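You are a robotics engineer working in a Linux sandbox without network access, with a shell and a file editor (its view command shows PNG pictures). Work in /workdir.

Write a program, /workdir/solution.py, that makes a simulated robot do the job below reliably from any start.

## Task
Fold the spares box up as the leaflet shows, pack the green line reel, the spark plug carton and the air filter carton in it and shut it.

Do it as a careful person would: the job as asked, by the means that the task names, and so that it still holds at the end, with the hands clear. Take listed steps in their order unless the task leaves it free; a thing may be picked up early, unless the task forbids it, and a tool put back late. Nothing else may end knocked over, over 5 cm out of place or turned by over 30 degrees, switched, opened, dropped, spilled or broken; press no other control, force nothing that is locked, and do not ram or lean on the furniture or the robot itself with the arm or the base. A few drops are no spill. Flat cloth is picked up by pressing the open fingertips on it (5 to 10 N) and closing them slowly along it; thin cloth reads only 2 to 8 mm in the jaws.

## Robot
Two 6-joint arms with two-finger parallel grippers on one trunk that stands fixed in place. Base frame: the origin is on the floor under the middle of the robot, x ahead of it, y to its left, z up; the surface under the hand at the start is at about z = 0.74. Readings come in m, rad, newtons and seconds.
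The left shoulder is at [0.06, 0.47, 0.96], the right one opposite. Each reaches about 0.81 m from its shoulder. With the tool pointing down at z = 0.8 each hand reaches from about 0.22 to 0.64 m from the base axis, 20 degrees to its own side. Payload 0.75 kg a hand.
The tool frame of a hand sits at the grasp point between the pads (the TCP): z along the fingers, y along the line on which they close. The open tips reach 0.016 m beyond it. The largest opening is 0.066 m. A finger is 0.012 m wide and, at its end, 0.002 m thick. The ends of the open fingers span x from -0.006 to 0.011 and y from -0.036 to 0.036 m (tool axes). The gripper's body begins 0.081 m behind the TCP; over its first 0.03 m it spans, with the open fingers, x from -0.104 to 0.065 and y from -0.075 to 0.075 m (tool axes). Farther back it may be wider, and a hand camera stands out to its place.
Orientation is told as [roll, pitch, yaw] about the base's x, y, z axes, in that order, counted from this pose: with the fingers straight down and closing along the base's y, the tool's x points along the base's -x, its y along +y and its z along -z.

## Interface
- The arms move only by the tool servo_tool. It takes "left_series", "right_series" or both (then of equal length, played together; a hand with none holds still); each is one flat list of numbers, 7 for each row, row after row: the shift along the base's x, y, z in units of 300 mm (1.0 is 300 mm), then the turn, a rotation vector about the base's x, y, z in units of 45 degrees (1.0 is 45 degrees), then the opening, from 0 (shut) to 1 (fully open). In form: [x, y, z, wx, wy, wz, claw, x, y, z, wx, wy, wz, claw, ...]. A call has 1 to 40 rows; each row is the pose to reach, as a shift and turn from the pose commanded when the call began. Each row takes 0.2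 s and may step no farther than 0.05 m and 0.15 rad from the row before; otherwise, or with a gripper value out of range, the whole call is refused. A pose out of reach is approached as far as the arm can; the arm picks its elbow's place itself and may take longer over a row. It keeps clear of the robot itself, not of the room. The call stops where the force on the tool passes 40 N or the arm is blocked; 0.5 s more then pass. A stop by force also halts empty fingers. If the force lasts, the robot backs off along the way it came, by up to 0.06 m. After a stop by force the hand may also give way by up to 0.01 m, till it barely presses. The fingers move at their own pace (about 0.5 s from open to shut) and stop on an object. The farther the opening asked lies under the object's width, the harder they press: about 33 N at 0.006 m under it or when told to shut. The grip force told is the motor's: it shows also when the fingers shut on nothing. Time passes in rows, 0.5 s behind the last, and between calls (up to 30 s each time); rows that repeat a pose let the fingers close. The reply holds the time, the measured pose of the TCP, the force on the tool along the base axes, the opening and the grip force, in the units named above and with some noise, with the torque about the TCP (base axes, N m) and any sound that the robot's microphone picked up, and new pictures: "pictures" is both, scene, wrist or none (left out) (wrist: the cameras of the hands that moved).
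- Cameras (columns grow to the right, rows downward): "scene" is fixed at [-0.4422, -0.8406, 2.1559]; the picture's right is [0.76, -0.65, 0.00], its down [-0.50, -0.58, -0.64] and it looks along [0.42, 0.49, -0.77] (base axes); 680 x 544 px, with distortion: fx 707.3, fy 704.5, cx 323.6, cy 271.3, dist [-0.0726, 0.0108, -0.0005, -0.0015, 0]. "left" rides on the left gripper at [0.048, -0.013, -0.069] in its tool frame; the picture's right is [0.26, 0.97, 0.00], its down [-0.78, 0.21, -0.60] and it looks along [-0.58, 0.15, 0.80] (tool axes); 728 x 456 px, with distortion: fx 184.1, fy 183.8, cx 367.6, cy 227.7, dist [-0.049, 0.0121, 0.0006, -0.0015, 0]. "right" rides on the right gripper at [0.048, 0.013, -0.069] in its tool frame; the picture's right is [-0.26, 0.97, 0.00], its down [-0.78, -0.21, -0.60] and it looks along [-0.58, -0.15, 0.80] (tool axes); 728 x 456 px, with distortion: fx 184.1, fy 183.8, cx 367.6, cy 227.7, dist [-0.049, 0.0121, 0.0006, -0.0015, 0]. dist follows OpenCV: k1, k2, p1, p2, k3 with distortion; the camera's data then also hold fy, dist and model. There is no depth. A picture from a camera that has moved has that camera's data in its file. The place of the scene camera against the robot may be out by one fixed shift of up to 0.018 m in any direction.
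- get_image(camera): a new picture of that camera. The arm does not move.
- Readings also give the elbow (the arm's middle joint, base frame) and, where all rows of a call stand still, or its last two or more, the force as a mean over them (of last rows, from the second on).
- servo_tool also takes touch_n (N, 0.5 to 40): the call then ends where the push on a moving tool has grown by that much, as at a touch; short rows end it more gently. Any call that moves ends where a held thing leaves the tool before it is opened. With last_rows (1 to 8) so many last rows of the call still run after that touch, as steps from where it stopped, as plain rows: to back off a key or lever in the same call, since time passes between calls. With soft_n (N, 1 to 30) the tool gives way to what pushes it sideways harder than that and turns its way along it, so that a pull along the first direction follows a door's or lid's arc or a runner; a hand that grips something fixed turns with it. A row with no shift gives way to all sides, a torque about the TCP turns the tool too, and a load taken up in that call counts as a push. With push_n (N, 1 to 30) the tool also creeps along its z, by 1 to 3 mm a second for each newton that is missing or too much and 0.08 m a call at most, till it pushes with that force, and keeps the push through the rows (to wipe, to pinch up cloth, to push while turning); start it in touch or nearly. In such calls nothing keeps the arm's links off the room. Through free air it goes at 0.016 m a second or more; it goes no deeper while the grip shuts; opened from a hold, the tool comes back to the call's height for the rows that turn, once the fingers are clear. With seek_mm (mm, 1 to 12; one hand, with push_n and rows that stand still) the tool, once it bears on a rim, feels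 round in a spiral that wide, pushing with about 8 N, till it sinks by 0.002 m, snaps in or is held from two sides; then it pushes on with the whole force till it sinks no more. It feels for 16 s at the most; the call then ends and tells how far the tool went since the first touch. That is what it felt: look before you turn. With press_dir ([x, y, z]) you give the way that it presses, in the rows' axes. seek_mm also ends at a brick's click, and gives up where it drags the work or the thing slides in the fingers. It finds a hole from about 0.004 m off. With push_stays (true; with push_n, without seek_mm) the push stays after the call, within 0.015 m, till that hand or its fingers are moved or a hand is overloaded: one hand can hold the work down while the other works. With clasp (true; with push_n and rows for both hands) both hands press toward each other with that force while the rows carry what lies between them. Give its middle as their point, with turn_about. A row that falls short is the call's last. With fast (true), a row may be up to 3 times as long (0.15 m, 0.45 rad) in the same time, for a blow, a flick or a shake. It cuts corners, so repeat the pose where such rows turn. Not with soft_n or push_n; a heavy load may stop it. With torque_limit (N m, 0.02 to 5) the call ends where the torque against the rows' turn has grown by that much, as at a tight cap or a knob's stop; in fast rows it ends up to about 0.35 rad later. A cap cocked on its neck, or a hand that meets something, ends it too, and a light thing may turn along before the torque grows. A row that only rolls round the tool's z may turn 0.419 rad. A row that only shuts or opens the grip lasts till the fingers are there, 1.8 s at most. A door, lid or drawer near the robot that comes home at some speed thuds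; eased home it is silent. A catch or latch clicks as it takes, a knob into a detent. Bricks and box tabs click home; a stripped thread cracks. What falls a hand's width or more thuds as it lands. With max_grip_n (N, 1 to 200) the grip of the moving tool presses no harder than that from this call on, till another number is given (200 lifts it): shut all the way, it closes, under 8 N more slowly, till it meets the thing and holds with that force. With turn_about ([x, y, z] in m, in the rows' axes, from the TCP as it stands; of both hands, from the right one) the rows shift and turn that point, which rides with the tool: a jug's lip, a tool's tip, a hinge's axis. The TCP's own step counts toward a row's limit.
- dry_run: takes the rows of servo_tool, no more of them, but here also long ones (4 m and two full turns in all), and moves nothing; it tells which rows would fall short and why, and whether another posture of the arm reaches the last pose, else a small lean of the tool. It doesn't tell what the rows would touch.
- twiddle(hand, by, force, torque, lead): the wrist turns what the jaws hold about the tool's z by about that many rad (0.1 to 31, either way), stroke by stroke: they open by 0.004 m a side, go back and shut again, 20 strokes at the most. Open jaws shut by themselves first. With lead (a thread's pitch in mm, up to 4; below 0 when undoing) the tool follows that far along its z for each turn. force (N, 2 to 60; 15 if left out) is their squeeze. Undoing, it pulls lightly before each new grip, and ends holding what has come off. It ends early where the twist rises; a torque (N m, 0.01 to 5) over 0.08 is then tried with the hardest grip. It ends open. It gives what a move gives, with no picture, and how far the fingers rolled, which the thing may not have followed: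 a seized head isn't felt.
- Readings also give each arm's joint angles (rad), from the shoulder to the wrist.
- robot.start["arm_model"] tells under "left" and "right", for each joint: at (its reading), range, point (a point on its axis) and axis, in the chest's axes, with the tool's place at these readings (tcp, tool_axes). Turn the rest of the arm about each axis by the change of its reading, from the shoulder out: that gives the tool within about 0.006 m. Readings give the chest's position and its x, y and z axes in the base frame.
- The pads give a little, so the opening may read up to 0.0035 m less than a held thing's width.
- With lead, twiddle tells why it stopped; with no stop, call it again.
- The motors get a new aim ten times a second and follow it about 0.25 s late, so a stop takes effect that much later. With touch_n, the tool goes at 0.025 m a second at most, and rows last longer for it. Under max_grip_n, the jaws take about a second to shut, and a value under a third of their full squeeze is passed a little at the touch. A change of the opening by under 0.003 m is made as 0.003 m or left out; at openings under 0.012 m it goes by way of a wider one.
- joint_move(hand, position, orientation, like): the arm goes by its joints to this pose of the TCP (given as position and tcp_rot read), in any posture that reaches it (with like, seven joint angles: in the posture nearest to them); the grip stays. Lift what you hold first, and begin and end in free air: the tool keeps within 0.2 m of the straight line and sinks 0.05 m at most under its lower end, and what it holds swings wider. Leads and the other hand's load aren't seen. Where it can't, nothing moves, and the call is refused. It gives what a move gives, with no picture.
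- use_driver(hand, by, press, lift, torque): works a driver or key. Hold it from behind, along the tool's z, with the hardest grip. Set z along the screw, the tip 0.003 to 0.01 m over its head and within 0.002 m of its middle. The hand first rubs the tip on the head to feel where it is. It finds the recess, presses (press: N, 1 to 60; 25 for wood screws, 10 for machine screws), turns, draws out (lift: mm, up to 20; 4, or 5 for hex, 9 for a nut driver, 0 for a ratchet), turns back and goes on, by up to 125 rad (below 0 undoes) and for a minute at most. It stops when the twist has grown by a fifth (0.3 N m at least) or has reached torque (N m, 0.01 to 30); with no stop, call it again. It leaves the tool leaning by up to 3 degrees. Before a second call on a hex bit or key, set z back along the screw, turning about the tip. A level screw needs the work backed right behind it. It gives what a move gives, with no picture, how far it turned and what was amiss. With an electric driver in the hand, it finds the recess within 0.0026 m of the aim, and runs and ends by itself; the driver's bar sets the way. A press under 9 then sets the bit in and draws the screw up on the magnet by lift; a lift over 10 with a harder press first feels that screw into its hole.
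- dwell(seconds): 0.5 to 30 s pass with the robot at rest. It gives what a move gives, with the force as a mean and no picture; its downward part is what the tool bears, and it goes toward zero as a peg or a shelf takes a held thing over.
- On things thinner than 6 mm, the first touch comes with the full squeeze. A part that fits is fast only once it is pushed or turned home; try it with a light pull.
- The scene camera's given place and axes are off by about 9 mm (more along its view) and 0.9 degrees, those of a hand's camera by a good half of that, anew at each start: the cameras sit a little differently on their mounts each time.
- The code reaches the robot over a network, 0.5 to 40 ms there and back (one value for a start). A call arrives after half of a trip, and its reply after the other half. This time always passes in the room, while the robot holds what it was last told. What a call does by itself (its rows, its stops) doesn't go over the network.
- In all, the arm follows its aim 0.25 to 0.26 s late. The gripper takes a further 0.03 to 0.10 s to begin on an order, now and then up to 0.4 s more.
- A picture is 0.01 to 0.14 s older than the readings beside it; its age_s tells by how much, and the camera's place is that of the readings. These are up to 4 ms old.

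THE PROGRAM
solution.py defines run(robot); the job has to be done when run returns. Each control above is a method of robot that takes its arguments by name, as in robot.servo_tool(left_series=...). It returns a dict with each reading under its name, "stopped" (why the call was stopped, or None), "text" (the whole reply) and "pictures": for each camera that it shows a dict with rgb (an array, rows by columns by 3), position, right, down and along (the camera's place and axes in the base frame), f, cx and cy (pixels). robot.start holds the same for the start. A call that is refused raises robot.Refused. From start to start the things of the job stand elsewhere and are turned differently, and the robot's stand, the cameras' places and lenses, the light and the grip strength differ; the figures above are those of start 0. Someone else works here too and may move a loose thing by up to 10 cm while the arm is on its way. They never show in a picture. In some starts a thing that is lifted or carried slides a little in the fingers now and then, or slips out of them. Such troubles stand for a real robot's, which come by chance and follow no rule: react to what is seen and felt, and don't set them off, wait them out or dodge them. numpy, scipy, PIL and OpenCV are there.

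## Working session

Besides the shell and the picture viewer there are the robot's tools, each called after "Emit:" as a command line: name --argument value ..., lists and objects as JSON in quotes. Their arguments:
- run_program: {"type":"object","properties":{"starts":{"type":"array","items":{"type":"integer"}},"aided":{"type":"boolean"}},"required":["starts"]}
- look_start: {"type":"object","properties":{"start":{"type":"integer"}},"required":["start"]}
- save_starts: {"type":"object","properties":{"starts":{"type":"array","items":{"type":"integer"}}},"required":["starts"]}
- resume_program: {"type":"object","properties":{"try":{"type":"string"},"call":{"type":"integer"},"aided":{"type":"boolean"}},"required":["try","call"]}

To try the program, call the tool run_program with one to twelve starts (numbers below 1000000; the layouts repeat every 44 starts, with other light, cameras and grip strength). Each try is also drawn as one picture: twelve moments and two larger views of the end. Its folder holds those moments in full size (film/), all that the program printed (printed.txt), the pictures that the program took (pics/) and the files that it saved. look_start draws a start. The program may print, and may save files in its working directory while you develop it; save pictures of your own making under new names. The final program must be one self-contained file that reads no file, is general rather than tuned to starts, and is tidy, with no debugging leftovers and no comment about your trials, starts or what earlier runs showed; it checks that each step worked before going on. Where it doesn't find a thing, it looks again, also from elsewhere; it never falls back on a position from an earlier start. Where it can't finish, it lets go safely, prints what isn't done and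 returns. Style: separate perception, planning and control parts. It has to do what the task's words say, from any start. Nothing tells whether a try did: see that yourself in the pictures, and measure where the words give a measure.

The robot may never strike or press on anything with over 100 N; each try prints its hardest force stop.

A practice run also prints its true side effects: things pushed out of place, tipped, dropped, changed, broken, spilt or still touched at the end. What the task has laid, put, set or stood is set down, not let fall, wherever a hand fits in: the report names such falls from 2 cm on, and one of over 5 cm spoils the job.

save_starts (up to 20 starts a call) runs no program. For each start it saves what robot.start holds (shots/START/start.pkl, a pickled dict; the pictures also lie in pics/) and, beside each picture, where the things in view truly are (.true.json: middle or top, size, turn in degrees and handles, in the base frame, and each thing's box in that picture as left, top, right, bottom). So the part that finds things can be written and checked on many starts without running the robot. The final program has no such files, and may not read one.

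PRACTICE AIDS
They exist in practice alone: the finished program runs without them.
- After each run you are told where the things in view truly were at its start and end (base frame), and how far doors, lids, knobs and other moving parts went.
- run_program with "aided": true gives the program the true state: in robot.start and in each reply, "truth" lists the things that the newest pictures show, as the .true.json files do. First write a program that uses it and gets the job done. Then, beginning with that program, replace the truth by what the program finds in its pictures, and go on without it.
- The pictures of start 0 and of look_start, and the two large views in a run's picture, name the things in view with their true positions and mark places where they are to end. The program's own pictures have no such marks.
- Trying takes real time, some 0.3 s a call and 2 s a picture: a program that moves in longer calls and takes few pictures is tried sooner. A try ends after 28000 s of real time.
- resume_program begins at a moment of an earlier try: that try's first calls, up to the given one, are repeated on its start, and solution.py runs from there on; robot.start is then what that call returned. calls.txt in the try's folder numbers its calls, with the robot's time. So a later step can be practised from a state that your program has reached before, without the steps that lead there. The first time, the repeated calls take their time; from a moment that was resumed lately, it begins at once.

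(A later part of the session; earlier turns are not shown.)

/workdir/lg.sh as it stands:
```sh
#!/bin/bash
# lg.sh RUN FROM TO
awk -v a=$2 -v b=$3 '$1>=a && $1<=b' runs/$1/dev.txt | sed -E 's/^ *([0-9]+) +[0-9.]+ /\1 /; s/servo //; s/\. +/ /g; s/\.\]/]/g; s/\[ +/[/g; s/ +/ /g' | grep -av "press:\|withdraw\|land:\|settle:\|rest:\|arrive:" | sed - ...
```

```bash
cd /workdir && cat p/3_planning.py
```

```text
# ======================================================================================================
# Planning: the fingers' ways for each fold, where the box has to lie, and how to move the spares
# ======================================================================================================

Way = namedtuple('Way', 'pose width force')


def stance(yaw=0, lean=0, tilt=0):
    """A hand that points down, turned by yaw. Lean tips its top away from its camera's side, about the line on
    which the fingers close; tilt tips it along that line, so that the finger of the same sign is the lower."""
    return Rotation.from_euler('yxz', (lean, -tilt, yaw), degrees=True).as_matrix() @ TOOL_DOWN


def way(point, rotation, width=0, finger=0, force=(0, 0, 0)):
    """The fingertips' middle, or the tip of finger 1 or -1, at a point, pushing with a force (N)."""
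    tip = TIP + vec(0, finger * width / 2, 0) * MM
    return Way(frame(rotation, vec(*point) * MM - rotation @ tip), width, vec(*force))


def raised(target, height, width=None):
    pose = frame(origin=UP * height * MM) @ target.pose
    return Way(pose, target.width if width is None else width, np.zeros(3))


def in_frame(base, target):
    return Way(base @ target.pose, target.width, base[:3, :3] @ target.force)


def sweep(first, last, step):
    return np.linspace(first, last, int(np.ceil(abs(last - first) / step)) + 1)[1:]


Hold = namedtuple('Hold', 'hand way')


def hold(hand, point, lean, width=60, force=(0, 0, -24)):
    """A hand that keeps the box in place with its two fingertips, leaning to its own side."""
    return Hold(hand, way(point + UP * 4 * sin(lean), stance(90 * OWN_SIDE[hand], lean), width, force=force))


class Step:
    """A step of the folding: who works and who holds, the angles that it should leave and the least that will do."""

    hand, hold, result, least = 'right', None, {}, {}

    @property
    def name(self):
        return next(iter(self.result))

    @property
    def focus(self):
        return {'near': -1, 'far': 1}.get(self.name.split()[0], 0)

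    def done(self, angles):
        return all(angles[name] >= angle for name, angle in self.least.items())

    def outcomes(self):
        """The sets of angles that the step may leave, whether it worked or not; the likeliest comes first."""
        return [self.result] + [{self.name: angle} for angle in range(0, 103, 3)]

    def key_ways(self):
        return []

    def needs(self):
        """The hands' poses for which there must be room."""
        return [(self.hand, target) for target in self.key_ways()] + [self.hold]


class Flick(Step):
    """Lifts a flat panel: one finger presses against its cut edge and carries that up along its arc.

    The finger's place is given as its distance out from the hinge and its height."""

    LIFT, ENOUGH = 52, 6.5

    def __init__(self, hinge, out, length, rotation):
        self.hinge, self.out, self.length, self.rotation = vec(*hinge), vec(*out), length, rotation
        self.finger = np.sign(rotation[:2, 1] @ self.out)

    def at(self, distance, height, push=0, press=0, width=FULL_OPENING):
        return way((*(self.hinge + self.out * distance), height), self.rotation, width, self.finger,
                   (*(-self.out * push), -press))

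    def hover(self):
        return self.at(self.length, 65)

    def overlook(self):
        """From straight above a lifted edge looks much like a flat one; the end panels have room beyond them."""
        return self.at(self.length + 45 * abs(self.out[1]), 65)

    def place_of(self, tip):
        return (tip[:2] - self.hinge) @ self.out, tip[2]

    def counter(self, push):
        """The holding hand's force; the table's friction takes the rest of the push."""
        return self.hold.way.force + vec(*self.out, 0) * 0.6 * push

    def preload(self, distance, floor, push):
        """The push is built up with the tip firmly on the table, along which it then slides to the edge."""
        return [self.at(distance - 1, floor, push * share, push - relief)
                for share, relief in ((0.3, 7), (1, 3), (1, 3), (1, 5), (1, 7), (1, 8.5), (1, 8.5))]

    def lifting(self, edge, touch, push):
        """The arc of the edge, begun from where the finger touches it."""
        start = np.degrees(np.arcsin(edge[1] / self.length))
        return [self.at(*(touch + self.length * vec(cos(a) - cos(start), sin(a) - sin(start))), push)
                for a in sweep(start, self.LIFT, 4)]

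    def leaving(self):
        return [self.at(self.length + 4, self.length * sin(self.LIFT)), self.hover()]


class Bend(Flick):
    """A panel that is flicked up and then swept far over, since card springs back by two fifths."""

    def __init__(self, crease, hinge, out, length, rotation, holder, peak, result, least, farther=6):
        super().__init__(hinge, out, length, rotation)
        self.crease, self.hold, self.peak, self.farther = crease, holder, peak, farther
        self.result, self.least, self.radius = {crease: result}, {crease: least}, length - 9

    def edge(self, angles):
        angle = max(angles[self.crease], 0)
        return self.length * cos(angle) + FACE * sin(angle), self.length * sin(angle)

    def lifted_outcomes(self):
        return [{self.crease: angle} for angle in range(0, 70, 2)]

    def on_face(self, angle, pushing=1):
        width = np.interp(angle, (90, 130), (FULL_OPENING, 30))
        return self.at(self.radius * cos(angle) + FACE * sin(angle), self.radius * sin(angle) - FACE * cos(angle),
                       5 * sin(angle) * pushing, max(-6 * cos(angle), 0) * pushing, width)

    def sweep_over(self, angles, peak):
        distance, height = self.edge(angles)
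        low, start = max(height - 12, 0), max(angles[self.crease], 0)
        rising = [self.at(self.length * cos(a), min(self.radius, self.length * sin(a) - height + low), 5)
                  for a in np.arange(start, 86, 8)]
        return [self.at(distance + 5, low), self.at(distance, low, 2)] + rising + [
            self.on_face(a) for a in sweep(80, peak, 10)]

    def let_go(self, peak):
        free = self.result[self.crease] - 12
        outside = self.length * cos(free) + 3
        return [self.on_face(a, 0) for a in sweep(peak, free, 20)] + [self.at(outside, 42), self.at(outside, 80)]

    def key_ways(self):
        return [self.at(self.length + 5, 0, 13), self.on_face(self.peak)]


class Side(Bend):
    """A side wall. Far over, its ears meet the flat end walls and are bent outward."""

    def __init__(self, word, holder, tilt, peak):
        s = 1 if word == 'far' else -1
        super().__init__(f'{word} side', (81.5 * s, -45), (s, 0), 45.5, stance(-90, 15, tilt * s), holder, peak, 84, 74)
        self.ears = f'{word} front ear', f'{word} back ear'

    def outcomes(self):
        return [{**option, **dict.fromkeys(self.ears, ear)} for option in super().outcomes()
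                for ear in ((-7, -22, -37) if 80 < option[self.crease] < 100 else (0,))]


class Ear(Step):
    """An ear, gripped by its faces and swung far round its crease."""

    OPENING = 56

    def __init__(self, word, end, holder):
        self.side, self.crease, self.hold = f'{word} side', f'{word} {end} ear', holder
        self.u, self.v = 1 if word == 'far' else -1, 1 if end == 'front' else -1
        self.hand, self.grip, self.peak, result, least = {
            'front': ('left', (25, 33), 152, 86, 72), 'back': ('right', (30, 42), 168, 93, 87)}[end]
        self.result, self.least = {self.crease: result}, {self.crease: least}
        self.rotation = rot((0, self.u * np.pi / 2, 0)) @ stance(-90 * self.u * self.v)
        self.shoulder = unit(vec(min(-0.6 * self.u, 0), OWN_SIDE[self.hand], 0))

    def at(self, side, angle, width=0):
        place = panel_frames({self.side: side, self.crease: angle})[self.crease]
        point = apply(place, vec(self.u * (81.5 + self.grip[0]), self.v * (68.3 + self.grip[1]), 0) * MM) / MM
        upright = place[:3, :3] @ self.rotation
        return way(point, upright @ rot((0, np.radians(14) * (upright[:, 0] @ -self.shoulder), 0)), width)

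    def outcomes(self):
        return super().outcomes() + [{self.crease: angle} for angle in range(-40, 0, 8)]

    def key_ways(self):
        return [self.at(86, 8, self.OPENING)] + [self.at(86, angle) for angle in (45, 90, 125, self.peak)]


class FrontWall(Flick):
    """The front wall is raised and its inner wall rolled over the ears, pinched there, and pressed home.

    A crease softens once it has been bent far, and then takes up all further bending. So the inner wall is first
    gripped by its faces and led along a way that bends its own crease, and then the front wall's."""

    ENOUGH, PARTS, CREASED = 11, ('front', 'top', 'inner'), (32, 5, 48)
    hand, hold = 'left', hold('right', (0, -50, FACE), 28)
    result, least = {'front': 90, 'top': 90, 'inner': 90}, {'front': 84, 'top': 75}

    def __init__(self):
        super().__init__((0, 120), (0, 1), 45, stance(tilt=12))

    def bent(self, *angles):
        return dict(zip(self.PARTS, angles))

    def edge(self, angles):
        _, v, z = panel_point('inner', angles, 0, 165)
        return v - self.hinge[1], max(z, 0)

    def lifted_outcomes(self):
        return [self.bent(*angle * vec(0.04, 0.2, 0.76)) for angle in range(0, 50, 3)]

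    def outcomes(self):
        creased = [self.bent(front, top, inner) for front in range(0, 71, 8) for top, inner in (
            (5, 25), (5, 37), (5, 49), (5, 61), (22, 5), (22, 40), (22, 69), (45, 65), (65, 5), (82, 8))]
        return [self.result, self.bent(*self.CREASED)] + creased + self.lifted_outcomes()[::2]

    @staticmethod
    def is_creased(angles):
        return angles['front'] > 16 and angles['inner'] > 28

    def gripping(self, angles, width=0, distance=18, force=(0, 0, 0)):
        _, v, z = panel_point('inner', self.bent(*angles), 0, 123.5 + distance)
        return way((0, v, z), stance(tilt=90 - sum(angles)), width, force=force)

    def graspable(self, angles):
        """If the inner wall is still low, the lower finger will wedge it up this far."""
        front, top, inner = (angles[name] for name in self.PARTS)
        return front, top, max(inner, 48 - front - top)

    def reaching(self, angles):
        """From above to where the outer finger is under the edge, and on to the grip."""
        hover, grip = (self.gripping(self.graspable(angles), *pose) for pose in ((FULL_OPENING, 72), (30, 19)))
        distance, height = self.edge(angles)
        under = [way((0, self.hinge[1] + distance + out, max(height - 14, 4)), grip.pose[:3, :3], FULL_OPENING, 1)
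                 for out in (10, -5 * (height < 35))]
        return [hover, *under, grip]

    def creasing(self):
        """The push keeps the narrow top strip flat on the table while the inner wall is turned up."""
        return ([self.gripping((0, 0, 48))] + [self.gripping((0, 0, inner), force=(0, 12, -22)) for inner in sweep(41, 108, 7)]
                + [self.gripping((front, 0, 108 - front), force=(0, -6 * sin(front), -5 * sin(front)))
                   for front in sweep(0, 70, 7)])

    def releasing(self):
        return [self.gripping((36, 4, 54), *grip) for grip in ((0, 18), (34, 18), (34, 18), (34, 70))]

    @staticmethod
    def behind(front, push=0):
        """The outer finger behind the front wall; the inner one is held so high that the inner wall passes under it."""
        _, v, z = panel_point('front', {'front': front}, 0, 108, -FACE)
        return way((40, v, z), stance(0, 15, np.interp(front, (25, 70), (54, 68))), FULL_OPENING, 1,
                   (0, -push * sin(front), push * cos(front)))

    def entry(self, angles):
        """From outside and above to before the gap under the front wall."""
        under = self.behind(max(angles['front'] - 16, 10))
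        return [in_frame(frame(origin=vec(0, v, z) * MM), under) for v, z in ((50, 50), (16, 0))]

    def rise(self, angles):
        """Short of upright, where the wall would lever the ears inward and under the inner wall."""
        first = max(angles['front'] - 16, 10)
        return [self.behind(first)] + [self.behind(front, min((front - first) / 6, 4)) for front in sweep(first, 78, 8)]

    @staticmethod
    def roll():
        """The inner finger takes the inner wall down and round, while the outer one keeps the front wall up."""
        return [way((40, v, z), stance(0, 15, tilt), (outer - v) / cos(tilt), -1, (0, -push, -press))
                for v, z, tilt, outer, push, press in (
                    (58, 78, 62, 81, 4, 0), (54, 67, 51, 81, 3, 0), (49, 56, 37, 80, 3, 1), (44, 48, 31, 78, 2, 1),
                    (41, 40, 30, 76, 0, 2), (44, 32, 28, 74, 0, 3), (51, 25, 25, 74, 0, 4))]

    @staticmethod
    def pinch():
        """The hand comes upright with its fingers told to shut on the double wall."""
        return [way((40, 73, 16), stance(0, 15, tilt), width, 1, (0, 0, -press))._replace(width=0)
                for tilt, press, width in ((25, 5, 18), (25, 5, 18), (15, 8, 13), (5, 10, 9), (0, 8, 9))]

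    @staticmethod
    def on_ridge(height, press=0, width=0):
        return way((-55, 66, height), stance(-90, 15, -8), width, force=(0, -0.1 * press, -press))

    def key_ways(self):
        return [self.at(self.length + 5, 0, 13), self.gripping((70, 0, 38)), self.roll()[4], self.pinch()[-1]]

    def needs(self):
        return super().needs() + [('right', self.on_ridge(47, 30))]


def on_lid(back, lid, distance, tilt, off=0, push=0, press=0):
    """The shut right fingertips on the lid's outside, at a distance from its hinge."""
    point = panel_point('lid', {'back': back, 'lid': lid}, 0, -116.5 - distance, -FACE - off)
    return way(point, stance(tilt=-tilt), force=(0, push, -press))


class BackWall(Step):
    """The lid is lifted by its flap. The fingers then get in under it and lever the back wall up."""

    hold = hold('left', (0, 66, 48), 38, 50, (0, -4, -15))
    result, least = {'back': 46, 'lid': 29}, {'back': 30}

    def outcomes(self):
        return [self.result] + [{'back': back, 'lid': lid} for back in range(0, 49, 8) for lid in range(0, 43, 6)]

    @staticmethod
    def round_lid(angles):
        return [on_lid(angles['back'], angles['lid'], *point) for point in ((175, 35, -35), (160, 45, 20))]

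    @staticmethod
    def on_flap(angles, lid, width=0, beyond=0, give=0):
        bent = {'back': angles['back'], 'lid': lid, 'flap': angles['flap'] - give}
        point = panel_point('flap', bent, 0, -263.5 - beyond)
        return way(point, stance(tilt=angles['back'] + lid + angles['flap'] - 90), width)

    def lift(self, angles):
        return [self.on_flap(angles, lid, give=lid / 4) for lid in sweep(angles['lid'], 60, 5)]

    def lower(self, angles):
        return ([self.on_flap(angles, lid) for lid in (48, 38, 28)] + [self.on_flap(angles, 28, 24)] * 2
                + [self.on_flap(angles, 28, 24, 46)])

    @staticmethod
    def creep_under(angles):
        """On the way down the lid rests on the fingers' flank; their tips would drag on it."""
        lid = min(angles['lid'], 45)
        return [on_lid(*point) for point in ((angles['back'], lid, 120, 45, 14), (2, max(lid, 35), 115, 45, 6),
                                             (4, 48, 110, 47), (6, 47, 75, 48), (6, 46, 35, 48))]

    @staticmethod
    def lever():
        return [on_lid(back, np.interp(back, (50, 90), (54, 48)), 35, 48, 0, 5 * sin(back + 25), -5 * cos(back + 25))
                for back in sweep(2, 92, 7)]

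    @staticmethod
    def let_go():
        return [on_lid(back, lid, 35, 48) for back, lid in ((75, 45), (60, 42), (45, 36))] + [on_lid(45, 36, 70, 48, 15)]

    def key_ways(self):
        flat = {'back': 0, 'lid': 0, 'flap': 66}
        return [self.on_flap(flat, 0, 22), self.on_flap(flat, 60), self.creep_under(flat)[-1], self.lever()[-1]]

    def needs(self):
        packing = [('left', way((u, v, 6), stance(90, 14))) for u, v, _ in SLOTS.values()]
        return super().needs() + packing + [('right', Shut.pressing(91, 12)), ('left', Shut.on_top(48))]


class Shut(Step):
    """The right hand pushes the lid over; the left one straddles the front wall and guides the flap in."""

    GRIP = 40
    result, least = {'back': 90, 'lid': 90}, {'back': 82, 'lid': 83}

    def outcomes(self):
        return [self.result] + [{'back': back, 'lid': lid} for back in range(45, 91, 9) for lid in range(36, 86, 6)]

    @staticmethod
    def guide(v, z, tilt, width=0):
        return way((0, v, z), stance(tilt=tilt), width, 1)

    def approach(self, angles, off):
        return on_lid(angles['back'], angles['lid'], self.GRIP, 48, off)

    def swing(self, angles):
        backs = np.r_[angles['back'], sweep(min(angles['back'], 90), 91, 7)]
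        lids = np.maximum(angles['lid'], np.interp(backs, (49, 70, 78, 85, 91), (40, 45, 48, 53, 61)))
        return [on_lid(back, lid, self.GRIP, np.interp(back, (62, 91), (48, 44)), push=np.interp(back, (49, 70), (0, 2)))
                for back, lid in zip(backs, lids)]

    @classmethod
    def pressing(cls, lid, press):
        return on_lid(91, lid, cls.GRIP, 41, push=3, press=press)

    def lid_under(self, tip):
        """The lid's angle by the height of the fingertip that presses on it."""
        return 90 - np.degrees(np.arcsin(np.clip((tip[2] - 45 - FACE) / self.GRIP, -1, 1)))

    def yielding(self, lid, press):
        """The flap's edge slides down the guide only while that is steep; then the guide makes way for the lid."""
        tilt = max(np.interp(lid, (67, 76), (18, 30)), np.interp(press, (11, 23), (18, 30)))
        return self.guide(72.5, 40, tilt, 15 + tilt / 15)

    @staticmethod
    def on_top(height, press=0):
        return way((0, 52, height), stance(tilt=30), force=(0, 0, -press))


def wing(word, s, holder, tilt):
    return Bend(f'{word} wing', (77 * s, -180), (s, 0), 38, stance(-90, 14, tilt * s), holder,
                peak=155, result=95, least=86)


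FOLDS = [
    Side('far', hold('left', (-45, -38, FACE), 28), tilt=12, peak=152),
    Side('near', hold('left', (25, -32, FACE), 33, 44), tilt=8, peak=144),
    Ear('far', 'front', hold('right', (0, -45, FACE), 25, force=(0, 0, -18))),
    Ear('near', 'front', hold('right', (0, -45, FACE), 25, force=(0, 0, -18))),
    FrontWall(),
    Ear('far', 'back', hold('left', (-25, 13, FACE), 25, 40, (0, 0, -18))),
    Ear('near', 'back', hold('left', (25, 13, FACE), 25, 40, (0, 0, -18))),
    wing('far', 1, hold('left', (-25, -152, FACE), 33), 12),
    wing('near', -1, hold('left', (15, -152, FACE), 33, 48), 8),
    Bend('flap', (0, -249.5), (0, -1), 36.8, stance(tilt=-12), hold('left', (0, -135, FACE), 33),
         peak=112, result=65, least=54, farther=0),
    BackWall(),
]


class Room:
    """Tells how much room there is for the box and the hands, on this table and within the arms' reach."""

    REACH = 0.585
    BENCH_CORNER = 0.165, 0.835
    LEAFLET_SLOPE, LEAFLET_TOP = 0.55, 0.27

    def __init__(self, table, kinematics):
        self.table, self.kinematics = table, kinematics

    def for_hand(self, hand, target, places, height):
        """The least margin (m) of a way, for each place (x, y, yaw) of the frame in which it is given."""
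        spheres = hand_spheres(target.pose, target.width)
        xy, z, radius = placed(places, spheres), spheres[:, 2] + height, spheres[:, 3]
        shoulder = self.kinematics[hand].shoulder
        reach = self.REACH - np.hypot(np.linalg.norm(xy[:, -1] - shoulder[:2], axis=1), z[-1] - shoulder[2])
        x_over, z_over = xy[..., 0] - self.BENCH_CORNER[0], z - self.BENCH_CORNER[1]
        bench = np.where(z_over > 0, np.hypot(np.maximum(x_over, 0), z_over), x_over) - radius - 0.013
        foot = xy - np.outer(z - TABLE, (self.LEAFLET_SLOPE, 0))
        beside_leaflet = (xy[..., 0] > 0.42) & (foot[..., 0] > 0.36) & (z - radius < TABLE + self.LEAFLET_TOP)
        leaflet = np.where(beside_leaflet, self.table.obstacle_distance(foot) - radius - 0.004, 1)
        on_table = np.where(z < TABLE + 0.012, self.table.rim_distance(xy) - 0.006, 1)
        return np.min([reach, bench.min(1), leaflet.min(1), on_table.min(1)], 0)

    def for_step(self, step, angles, places, spares):
        card = folded(angles)[::5]
        xy = placed(places, card)
        margins = [np.where(xy[..., 0] > 0.3, self.table.obstacle_distance(xy) - 0.004, 1).min(1),
                   self.table.rim_distance(xy).min(1)]
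        margins += [np.linalg.norm(xy - spare[:2, 3], axis=2).min(1) - 0.045 for spare in spares.values()]
        return np.min(margins + [self.for_hand(*need, places, TABLE + FACE * MM) for need in step.needs()], 0)

    def place_for(self, steps, angles, place, spares):
        """Where the box should lie for the first of the steps and for as many more as can be; None if it may stay."""
        places = np.r_[place[None], grid(np.arange(0.3, 0.46, 0.005), np.arange(-0.1, 0.09, 0.01),
                                         np.radians(np.arange(-14, 15, 2)))]
        margin = self.for_step(steps[0], angles, places, spares)
        if margin[0] >= min(0, margin.max() - 0.005):
            return None
        for step, following in zip(steps, steps[1:]):
            angles = {**angles, **step.result}
            further = np.minimum(margin, self.for_step(following, angles, places, spares))
            if further.max() < 0.008:
                break
            margin = further
        effort = np.abs(places[:, 2]) + np.linalg.norm((places - place)[:, :2], axis=1)
        return places[np.argmax(np.minimum(margin, 0.03) - 0.02 * effort)]

    def front_line(self, steps, angles, place):
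        """How far to the left the card will reach while it is folded."""
        farthest = placed(place[None], folded(angles))[..., 1].max()
        for k, step in enumerate(steps):
            better = self.place_for(steps[k:], angles, place, {})
            place = place if better is None else better
            farthest = max(farthest, placed(place[None], folded(angles))[..., 1].max())
            angles = {**angles, **step.result}
        return farthest

    def drag_stance(self, hand, points):
        """A stance that leans towards the shoulder by as much as it takes to reach all these points."""
        farthest = max(self.kinematics[hand].shoulder[:2] - points[:, :2], key=np.linalg.norm)
        lean = np.arcsin(np.clip((np.linalg.norm(farthest) - self.REACH + 0.02) / 0.223, sin(15), sin(50)))
        return rot(np.cross(UP, (*unit(farthest), 0)) * lean) @ TOOL_DOWN


def drag_spots(angles):
    """Where the two hands press on the card to slide it."""
    lies_flat = max(angles[name] for name in ('front', 'top', 'inner')) < 5
    return {'left': vec(0, 140 if lies_flat else 5, FACE), 'right': vec(0, -165, FACE)}


def rest_way(hand, place, focus):
    """Where a hand waits, with a view of the box's near side (focus -1), its middle or its far side (1)."""
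    x = np.clip(place[0] + np.interp(focus, (-1, 0, 1), (-0.035, -0.01, 0.03)), 0.3, 0.44)
    y = max(place[1] + 0.17, 0.12) if hand == 'left' else np.clip(place[1] - 0.22, -0.28, -0.15)
    lean = np.interp(focus, (-1, 0, 1), (20, 8, 0))
    return way(vec(x, y, TABLE + 0.17) / MM, stance(0, lean, 15 * OWN_SIDE[hand]), FULL_OPENING)


def aside_way(hand):
    """Where a hand waits while the other one works on its side of the table."""
    return way(vec(0.34, 0.43 * OWN_SIDE[hand], TABLE + 0.2) / MM, stance(), FULL_OPENING)


def survey_way(hand, far):
    point = vec(0.44 if far else 0.3, 0.15 if hand == 'left' else -0.18, TABLE + 0.2)
    return way(point / MM, stance(lean=-15 * far), FULL_OPENING)


def seeking_ways(near):
    """Hands and their places from which to look for a spare, first those next to where it was last seen."""
    spots = (0.33, 0.2), (0.44, 0.2), (0.27, 0.12), (0.38, 0.3), (0.48, 0.09), (0.38, 0.05), (0.3, 0.42), (0.36, -0.2)
    return [('left' if y > 0 else 'right', way(vec(x, y, TABLE + 0.21) / MM, stance(lean=-10), FULL_OPENING))
            for x, y in sorted(spots, key=lambda spot: np.linalg.norm(spot - near))]


SLOTS = {REEL: (-30, -27, 0), PLUG: (36, -5, 90), FILTER: (-30, 23, 0)}


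def is_packed(box, name, spare):
    """Whether a spare lies in the box, clear of the walls and of where the wings and the flap come down."""
    hull = apply(inverse(box) @ spare, spare_hull(name)) / MM
    return np.abs(hull[:, 0]).max() < 72 and -62 < hull[:, 1].min() and hull[:, 1].max() < 54


Carry = namedtuple('Carry', 'hand name grip size target')


class Carrier:
    """Chooses how a hand takes a spare, so that it fits in both where it takes it and where it puts it."""

    def __init__(self, room, belief, spares, name):
        self.room, self.box, self.name, self.here = room, belief.box, name, spares[name]
        inward = np.cross(UP, OUTLINE_ALONG)
        sheets = [folded(belief.angles, OUTLINE + inward * depth * MM)[::2] for depth in (0, 15)]
        self.card = apply(belief.box, np.concatenate(sheets))
        self.others = {other: place for other, place in spares.items() if other != name}
        self.obstacles = as_spheres(np.concatenate([self.card[self.card[:, 2] > TABLE + 0.008]] + [
            apply(place, spare_hull(other)) for other, place in self.others.items()]))

    def grips(self):
        """Ways of holding the spare, in its own frame, each with the size between the fingers; the plainest first."""
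        length, width, _ = SIZES[self.name]
        yaws = {REEL: np.arange(0, 360, 30), PLUG: (0, 180), FILTER: (0, 90, 180, 270)}[self.name]
        choices = grid(yaws, np.arange(-42, 43, 7), (0, -7, 7))
        for yaw, lean, tilt in sorted(choices, key=lambda choice: abs(choice[1] - 7) + 4 * abs(choice[2])):
            rotation, size = stance(yaw, lean, tilt), length if yaw % 180 else width
            yield way((*(rotation[:2, 2] * 6), 6 + 5 * sin(abs(lean))), rotation, min(size + 24, FULL_OPENING)), size

    def fits(self, hand, target):
        for height in (0, 30, 60):
            lifted = raised(target, height)
            spheres = hand_spheres(lifted.pose, target.width)
            if (self.room.for_hand(hand, lifted, np.zeros((1, 3)), 0)[0] < 0.002
                    or (spheres[:, 2] - spheres[:, 3])[FINGER_SPHERES:].min() < TABLE + 0.008
                    or clearance(spheres, self.obstacles) < 0.003):
                return False
        arm = self.room.kinematics[hand]
        q, miss = arm.posture(target.pose, arm.home)
        return miss < MM and abs(q[5]) < 2.9

    def fitting_grips(self, hand, place):
        return ((grip, size) for grip, size in self.grips() if self.fits(hand, in_frame(place, grip)))

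    def plan(self, hand, targets):
        """A carry to the first of the target frames that can be served, or None."""
        turns = [frame(rot(UP * turn)) for turn in np.radians(np.arange(0, 360, 30 if self.name == REEL else 180))]
        grips = list(islice(self.fitting_grips(hand, self.here), 40))
        for target in targets if grips else ():
            turned = sorted((target @ turn for turn in turns), key=lambda place: gap(place, self.here)[1])
            for (grip, size), place in product(grips, turned):
                if self.fits(hand, in_frame(place, grip._replace(width=size + 10))):
                    return Carry(hand, self.name, grip, size, place)
        return None

    def in_box(self):
        """A carry to the spare's own slot, or else to a free place in the box near it."""
        shifts = grid(np.arange(-84, 85, 6), np.arange(-60, 61, 6), (0,) if self.name == REEL else (0, 90))
        shifts = shifts[np.argsort(np.linalg.norm(shifts * (1, 1, 0.2), axis=1))]
        places = (self.box @ level_frame(u * MM, v * MM, np.radians(yaw), FACE * MM)
                  for u, v, yaw in SLOTS[self.name] + shifts)
        hull = spare_hull(self.name)
        free = (place for place in places if is_packed(self.box, self.name, place)
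                and clearance(as_spheres(apply(place, hull)), self.obstacles) > 0.004)
        return self.plan('left', islice(free, 30))

    def on_table(self, spots, costs):
        """A few distinct frames at free ones of these spots, the cheapest first."""
        table = self.room.table
        margins = [table.rim_distance(spots) - 0.045, table.obstacle_distance(spots) - 0.05,
                   np.linalg.norm(spots[:, None] - self.card[:, :2], axis=2).min(1) - 0.06]
        margins += [np.linalg.norm(spots - place[:2, 3], axis=1) - 0.085 for place in self.others.values()]
        costs = costs - 10 * np.minimum(np.min(margins, 0), 0)
        for _ in range(8):
            best = spots[np.argmin(costs)]
            for turn in (0, np.pi / 2):
                yield level_frame(*best, rotvec(self.here[:3, :3])[2] + turn, TABLE)
            costs[np.linalg.norm(spots - best, axis=1) < 0.025] = np.inf

    def beyond(self, line):
        """A carry to the table on the left of a line in y."""
        spots = grid(np.arange(0.26, 0.56, 0.01), np.arange(line, 0.6, 0.01))
        costs = np.linalg.norm(spots - self.here[:2, 3], axis=1) + np.abs(spots[:, 0] - 0.38)
        return self.plan('left', self.on_table(spots, costs))

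    def within_reach(self):
        """A carry by the right hand to where the left one can take the spare."""
        spots = grid(np.arange(0.26, 0.56, 0.01), np.arange(-0.3, 0.1, 0.01))
        places = self.on_table(spots, np.linalg.norm(spots - self.room.kinematics['left'].shoulder[:2], axis=1))
        return self.plan('right', (place for place in places if any(self.fitting_grips('left', place))))
```

```bash
cd /workdir && cat p/4_control.py
```

```text
# ======================================================================================================
# Control: the arms
# ======================================================================================================

Row = namedtuple('Row', 'aim width posture')


class Arm:
    """Keeps track of one arm, and turns wanted postures into commands that make up for friction and sag."""

    SLACK = vec(5, 10.5, 8, 3.3, 2.6, 6.3) * 1e-3
    SAG, SAG_RANGE = vec(0, -15, -8, 1, 0, 0) * 1e-3, vec(8, 16, 16, 10, 10, 10) * 1e-3

    def __init__(self, hand, start):
        self.hand, self.kinematics = hand, Kinematics(start, hand)
        self.read(start)
        self.command, self.aim, self.opening = self.pose, self.q, min(self.width, FULL_OPENING)
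        self.heading, self.sag = np.zeros(6), self.SAG
        self.astray = True

    def read(self, reply):
        turn = Rotation.from_euler('xyz', reply[self.hand + '_tcp_rot']).as_matrix()
        self.pose = frame(turn @ TOOL_DOWN, reply[self.hand + '_position'])
        self.q = self.kinematics.solve(self.pose, np.array(reply[self.hand + '_joint angles'])[Kinematics.USED])[0]
        self.width, self.load = reply[self.hand + '_width'] / MM, reply[self.hand + '_contact_force'][2]

    def path(self, targets, joint_error, step, turn):
        """The rows that lead through ways given in the base frame. A push takes the aim beyond the posture."""
        kinematics, rows = self.kinematics, []
        q, pose, width, wound = self.aim, kinematics.forward(self.aim), self.opening, self.aim - self.q
        for target in targets:
            goal, miss = kinematics.posture(target.pose, q + joint_error)
            if miss > 0.006:
                raise Trouble(f'the {self.hand} hand cannot reach far enough')
            goal_wound = kinematics.wind_up(goal, target.force)
            goal = goal - joint_error + goal_wound
            goal_pose, start, change = kinematics.forward(goal), q, np.abs(goal - q)
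            (distance, angle), by_joints = gap(pose, goal_pose), change[5] > 0.8
            angle = max(angle, change[5] + by_joints * change[:5].max())
            count = int(np.ceil(max(1, distance / step, angle / turn)))
            for share in np.arange(1, count + 1) / count:
                blend, straight = mix(start, goal, share), between(pose, goal_pose, share)
                turned = kinematics.forward(blend) if by_joints else straight
                q = kinematics.solve(frame(turned[:3, :3], straight[:3, 3]), blend)[0]
                rows.append(Row(q, mix(width, target.width, share), q - mix(wound, goal_wound, share)))
            pose, width, wound = goal_pose, target.width, goal_wound
        return rows

    def still(self):
        return Row(self.aim, self.opening, self.q)

    def pushing(self, force):
        """Rows that leave a hand where it touches something, and bring its push to this force."""
        goal = self.q + self.kinematics.wind_up(self.q, force)
        return [Row(mix(self.aim, goal, share), self.opening, self.q) for share in sweep(0, 1, 0.2)]

    def series(self, rows):
        """The numbers for servo_tool; the arm is then taken to be at the last row."""
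        numbers, origin = [], self.command
        for aim, width, _ in rows:
            self.heading = np.clip(self.heading + (aim - self.aim) / 1.5e-3, -1, 1)
            self.aim, self.opening, self.command = aim, width, self.command_for(aim)
            numbers += [*(self.command[:3, 3] - origin[:3, 3]) / 0.3,
                        *rotvec(self.command[:3, :3] @ origin[:3, :3].T) / (np.pi / 4), width / FULL_OPENING]
        return [float(number) for number in numbers]

    def command_for(self, q):
        lowest, highest = self.kinematics.limits.T
        return self.kinematics.forward(np.clip(q + self.sag + self.SLACK * self.heading, lowest + 0.015, highest - 0.015))

    def learn_sag(self, before):
        """After a move through free air, joints that slid, or stuck short of their aim, tell their sag."""
        error = self.q - self.aim
        telling = ((self.q - before) * self.heading > 1.5e-3) | (error * self.heading < 0)
        sag = self.sag - 0.5 * telling * (np.abs(self.heading) > 0.9) * np.clip(error, -0.02, 0.02)
        self.sag = np.clip(sag, self.SAG - self.SAG_RANGE, self.SAG + self.SAG_RANGE)


class Mirror:
    """The robot's mirror image: y is turned over, and left and right change places."""

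    POINT, TURN = vec(1, -1, 1), vec(-1, 1, -1)

    def __init__(self, robot):
        self.robot, self.Refused, start = robot, robot.Refused, robot.start
        self.start = {**self.reflect(start), 'chest position': start['chest position'] * self.POINT,
                      'chest axes': self.axes(start['chest axes']), 'arm_model': {}}
        for hand, model in start['arm_model'].items():
            self.start['arm_model'][OTHER[hand]] = {
                **model, 'point': model['point'] * self.POINT, 'axis': model['axis'] * self.TURN,
                'tcp': model['tcp'] * self.POINT, 'tool_axes': self.axes(model['tool_axes'])}

    def axes(self, axes):
        return axes * np.outer(self.POINT, self.POINT)

    def picture(self, picture):
        return {**picture, 'rgb': picture['rgb'][:, ::-1], 'cx': picture['rgb'].shape[1] - 1 - picture['cx'],
                'dist': picture['dist'] * vec(1, 1, 1, -1, 1), 'right': picture['right'] * self.TURN,
                **{name: picture[name] * self.POINT for name in ('position', 'down', 'along')}}

    def reflect(self, reply):
        factors = {'position': self.POINT, 'tcp_rot': self.TURN, 'contact_force': self.POINT, 'width': 1, 'joint angles': 1}
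        readings = {f'{OTHER[hand]}_{name}': reply[f'{hand}_{name}'] * factor
                    for hand in HANDS for name, factor in factors.items() if f'{hand}_{name}' in reply}
        pictures = {OTHER[hand]: self.picture(picture)
                    for hand, picture in reply.get('pictures', {}).items() if hand in HANDS}
        return {**reply, **readings, 'pictures': pictures}

    def servo_tool(self, left_series=(), right_series=(), **options):
        for name, series in (('right_series', left_series), ('left_series', right_series)):
            if series:
                options[name] = (np.reshape(series, (-1, 7)) * np.r_[self.POINT, self.TURN, 1]).ravel().tolist()
        return self.reflect(self.robot.servo_tool(**options))

    def joint_move(self, hand, position, orientation, like):
        return self.reflect(self.robot.joint_move(hand=OTHER[hand], position=(position * self.POINT).tolist(),
                                                  orientation=(orientation * self.TURN).tolist(), like=like))

    def get_image(self, camera):
        return self.reflect(self.robot.get_image(camera=OTHER[camera]))

    def dwell(self, seconds):
        return self.reflect(self.robot.dwell(seconds=seconds))


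class Rig:
    """Both arms and their cameras. Ways are in the box frame unless another base is given."""

    WORLD = np.eye(4)

    def __init__(self, robot):
        self.robot, self.belief, self.table, self.holder, self.clicks = robot, Belief(), None, None, 0
        self.arms = {hand: Arm(hand, robot.start) for hand in HANDS}
        self.cameras = {hand: Camera(hand, arm.kinematics, robot.start['pictures'][hand], arm.pose)
                        for hand, arm in self.arms.items()}

    def call(self, method, hands, **arguments):
        """Calls the robot. If it stops short, the hands' commanded poses are no longer known exactly."""
        try:
            reply = getattr(self.robot, method)(**arguments)
        except self.robot.Refused as refusal:
            problem = str(refusal)
        else:
            problem = reply['stopped'] or ('a pose is out of reach' if 'out of reach' in reply['text'] else None)
            self.clicks += str(reply.get('heard')).count('click')
            for arm in self.arms.values():
                arm.read(reply)
                if reply['stopped']:
                    arm.command, arm.astray = arm.pose, True
        if problem:
            for hand in hands:
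                self.arms[hand].astray = True
            raise Slipped(problem) if 'left the tool' in problem else Trouble(problem)

    def dwell(self, seconds):
        self.call('dwell', (), seconds=seconds)

    def picture(self, hand):
        return View(self.robot.get_image(camera=hand)['pictures'][hand], self.cameras[hand], self.arms[hand].q)

    def look(self, *hands, outcomes=(), credit=20):
        views = [self.picture(hand) for hand in hands]
        self.belief = track_box(self.belief, views, self.table, outcomes, credit)
        return views

    def tool(self, hand):
        arm = self.arms[hand]
        return arm.kinematics.forward(arm.q + self.belief.joint_error(hand))

    def tip(self, hand, finger=0):
        """A fingertip's place in the box frame."""
        point = TIP + vec(0, finger * self.arms[hand].width / 2, 0) * MM
        return apply(inverse(self.belief.box) @ self.tool(hand), point) / MM

    def move(self, ways, base=None, step=30, turn=0.11, free=False, loose=False, hold=None, **options):
        """Takes each hand through its ways, by so many mm and rad a row. Free says that it touches nothing, loose
        that the card may slip from between the fingers. Hold is a new force for the hand that holds the box."""
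        base = self.belief.box if base is None else base
        paths = {hand: self.arms[hand].path([in_frame(base, target) for target in targets],
                                            self.belief.joint_error(hand), step * MM, turn)
                 for hand, targets in ways.items()}
        if hold is not None:
            paths[self.holder] = self.arms[self.holder].pushing(base[:3, :3] @ hold)
        count = max(map(len, paths.values()))
        paths = {hand: rows + rows[-1:] * (count - len(rows)) for hand, rows in paths.items()}
        self.keep_apart(paths, count)
        first = 0
        while first < count:
            before = {hand: self.arms[hand].q for hand in paths}
            series = {hand + '_series': self.arms[hand].series(rows[first:first + 40]) for hand, rows in paths.items()}
            try:
                self.call('servo_tool', paths, pictures='none', **series, **options)
                first += 40
            except Slipped as stop:
                if not loose:
                    raise
                row = int(re.search(r'row (\d+)', str(stop))[1])
                paths = {hand: paths.get(hand, [arm.still()] * count) for hand, arm in self.arms.items()}
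                paths = {hand: rows + rows[-1:] for hand, rows in paths.items()}
                first, count = first + row, count + 1
            for hand in paths if free else ():
                self.arms[hand].learn_sag(before[hand])

    def keep_apart(self, paths, count):
        def bulk(hand, row):
            arm = self.arms[hand]
            _, width, posture = paths[hand][row] if hand in paths else arm.still()
            return arm_spheres(arm.kinematics, posture + self.belief.joint_error(hand), width)

        gaps = [clearance(bulk('left', row), bulk('right', row)) for row in range(count)]
        if min(gaps) < min(gaps[0], 0) - 0.003:
            raise Trouble('the hands would meet')

    def settle(self, hand, target, base=None):
        """Moves through free air, and makes up for what the hand falls short."""
        goal, arm = (self.belief.box if base is None else base) @ target.pose, self.arms[hand]
        self.move({hand: [target]}, base, free=True)
        for _ in range(2):
            distance, angle = gap(self.tool(hand), goal)
            if distance < 0.8 * MM and angle < 0.008:
                break
            arm.aim, arm.heading = arm.q, np.zeros(6)
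            self.move({hand: [target]}, base, free=True)

    def set_fingers(self, hand, width, rows=3, **options):
        arm = self.arms[hand]
        arm.opening = width
        series = {hand + '_series': arm.series([arm.still()] * rows)}
        self.call('servo_tool', [hand], pictures='none', **series, **options)
        return arm.width

    def jump(self, hand, q):
        """Goes to a posture by the joints, which also makes the commanded pose known."""
        arm = self.arms[hand]
        command, like = arm.command_for(q), np.zeros(7)
        like[Kinematics.USED] = q
        self.call('joint_move', [hand], hand=hand, position=command[:3, 3].tolist(), like=like.tolist(),
                  orientation=Rotation.from_matrix(command[:3, :3] @ TOOL_DOWN).as_euler('xyz').tolist())
        arm.command, arm.aim, arm.astray = command, q, False

    def land(self, ways, base=None):
        """Brings each hand down on what lies under its way, until it bears on it."""
        self.move({hand: [raised(target, 11)] for hand, target in ways.items()}, base, free=True)
        for height in (3, -1, -5):
            self.move({hand: [raised(target, height)] for hand, target in ways.items()}, base, step=5)
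            ways = {hand: target for hand, target in ways.items() if self.arms[hand].load < 7}
            if not ways:
                break

    def press(self, hand, target):
        """Comes down on the card and holds it there until the hand is sent to rest."""
        self.land({hand: target})
        self.holder = hand
        for share in (0.6, 1):
            self.move({}, hold=target.force * share)

    def here(self, hand):
        return Way(self.tool(hand), self.arms[hand].opening, np.zeros(3))

    def let_go(self, *hands, height=75):
        """Eases the hands' push and takes them straight up."""
        self.holder = None if self.holder in hands else self.holder
        self.move({hand: [raised(self.here(hand), z) for z in (2, 2, height)] for hand in hands}, self.WORLD, step=20)
        for hand in hands:
            if self.arms[hand].astray:
                self.jump(hand, self.arms[hand].q)

    def lift(self, hand, height=75, width=None):
        """Goes straight up from wherever the hand is commanded to be."""
        arm = self.arms[hand]
        arm.opening = arm.opening if width is None else width
        self.holder = None if hand == self.holder else self.holder
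        rows = [(0, 0, z * MM / 0.3, 0, 0, 0, arm.opening / FULL_OPENING) for z in (0, 0, *sweep(0, height, 25))]
        self.call('servo_tool', [hand], pictures='none', **{hand + '_series': np.ravel(rows).tolist()})
        arm.heading = np.sign(np.linalg.solve(arm.kinematics.jacobian(arm.q)[1], vec(0, 0, 1, 0, 0, 0)))
        self.jump(hand, arm.q)

    def is_low(self, hand):
        return apply(self.arms[hand].pose, TIP)[2] < TABLE + 0.1

    def rest(self, *hands, focus=0):
        for hand in hands:
            if self.arms[hand].astray:
                self.lift(hand, 75 if self.is_low(hand) else 0)
            if hand == self.holder:
                self.let_go(hand)
            self.move({hand: [rest_way(hand, self.belief.place, focus)]}, self.WORLD, free=True, max_grip_n=200)

    def arrive(self, hand, hover, outcomes=()):
        """Goes to a place over the box and looks at it from there."""
        for _ in range(2):
            box = self.belief.box
            self.move({hand: [hover]}, free=True)
            self.look(hand, outcomes=outcomes)
            shift = gap(box @ hover.pose, self.belief.box @ hover.pose)[0]
            if shift > 0.035:
                raise Trouble('the box has moved')
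            if shift < 0.012:
                break
```

```bash
cd /workdir && ./lg.sh 095_start49 236 300; cat build.sh
```

```text
236 look lr (0.362, -0.003, 2.0, 0) err [-3.5 3.1 0.4] NFE 86/86
236 near front ear@215 44s 0.362 -0.003 2 NFE=86
236 == folding the front 0
238 look r (0.362, -0.003, 2.0, 0) err [-3.7 3.2 0.3] 
245 look l (0.364, -0.001, 2.0, 0) err [1.1 -0.2 0.3] 
249 crease_front:2037>flick:2002 l n3 w66.0 F[-2 4 3] tip[1 135 8] H[1 1 27] 
250 crease_front:2037>flick:2002 l n2 w66.0 F[-4 7 10] tip[1 136 7] H[4 2 26] 
251 crease_front:2037>flick:2004 l n10 w66.1 F[0 15 -1] tip[1 133 7] r n10 w59.8 F[1 -8 16] tip[-4 -44 5] 
252 crease_front:2037>flick:2007 l n14 w66.0 F[1 6 1] tip[1 99 55] H[1 -7 16] front=1 top=19 inner=60
253 crease_front:2037>flick:2008 l n6 w66.0 F[-0 0 -2] tip[-1 133 72] r n6 w59.6 F[5 4 23] tip[-5 -45 5] front=0 top=4 inner=27
255 look l (0.364, -0.002, 2.0, 0) err [-1.8 3.1 0 ] front 2/0 top 6/4 inner 24/27
257 look l (0.364, -0.002, 1.0, 0) err [-2.4 3 0.7] 
261 roll_front:2055>crease_front:2041 l n7 w30.1 F[-0 -1 2] tip[-1 135 17] H[3 4 23] front=1 top=6
262 crease_front:2042>set_fingers:1649 l n3 w1.9 F[0 -3 1] tip[-1 134 18] H[2 5 22] front=2 top=8 inner=36
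263 roll_front:2055>crease_front:2044 l n40 w2.0 F[-5 14 8] tip[-2 88 63] H[1 2 22] front=58 inner=45
264 dwell nt:2055>crease_front:2045>dwell:1576 H[0 1 23] front=58
265 roll_front:2055>crease_front:2048 l n9 w33.8 F[-0 1 -2] tip[-3 109 96] H[2 1 22] front=29 top=6 inner=50
267 look l (0.363, -0.003, 2.0, 0) err [-2.8 0.5 -0.4] 
271 roll_front:2058 l n29 w47.0 F[-13 12 33] tip[43 49 57] H[1 3 21] NFE=92 front=91 top=-14 inner=82 FFE=91
272 roll_front:2060 l n13 w39.8 F[0 -3 7] tip[41 60 21] H[-0 2 24] NS=92 NFE=96 front=75 top=2 FS=92 inner=120 FFE=96
273 roll_front:2061>set_fingers:1649 l n2 w40.3 F[2 -4 8] tip[41 60 21] H[1 3 23] top=4 inner=119
273 TROUBLE ding the front 0 the front wall is not pinched double fold:1979>roll_front:2062
273 front@236 71s 0.365 -0.004 1 NS=92 NFE=96 front=75 top=4 FS=92 inner=119 FFE=96
280 == folding the front 1
284 look lr (0.365, -0.004, 1.0, 0) err [-3.1 0.1 0.1] front 44/46 top 6/0 inner 61/65
286 look r (0.365, -0.004, 1.0, 0) err [-3.4 0.8 0 ] top 5/0 inner 61/65
294 look l (0.366, -0.002, 1.0, 0) err [-4.6 -0.7 -0.4] top 5/0 inner 61/65
298 roll_front:2058 l n25 w26.2 F[-6 8 13] tip[40 62 27] H[4 3 22] NFE=90 front=90 top=15 FS=84 inner=120 FFE=90
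299 roll_front:2060 l n13 w8.0 F[-6 6 15] tip[42 69 22] H[3 3 23] NS=88 top=58 FS=88
300 roll_front:2061>set_fingers:1649 l n2 w8.2 F[-6 6 16] tip[41 69 22] H[3 1 23] top=59
#!/bin/bash
# ./build.sh final | ./build.sh [NAME=value ...]
cd /workdir; cat p/[1-9]*.py > solution.py
if [ "$1" != final ]; then cat dev/aid.py >> solution.py; echo "RESUME=None; FIRST=None; CHEAT=False; HALT=False; STOP=None; PEEK=None; PEEKCAM=None" >> solution.py; for a in "$@"; do if [ -f "$a" ]; then cat "$a"; else echo "$a"; fi >> solution.py; done; fi
python3 -m py_compile solution.py
```

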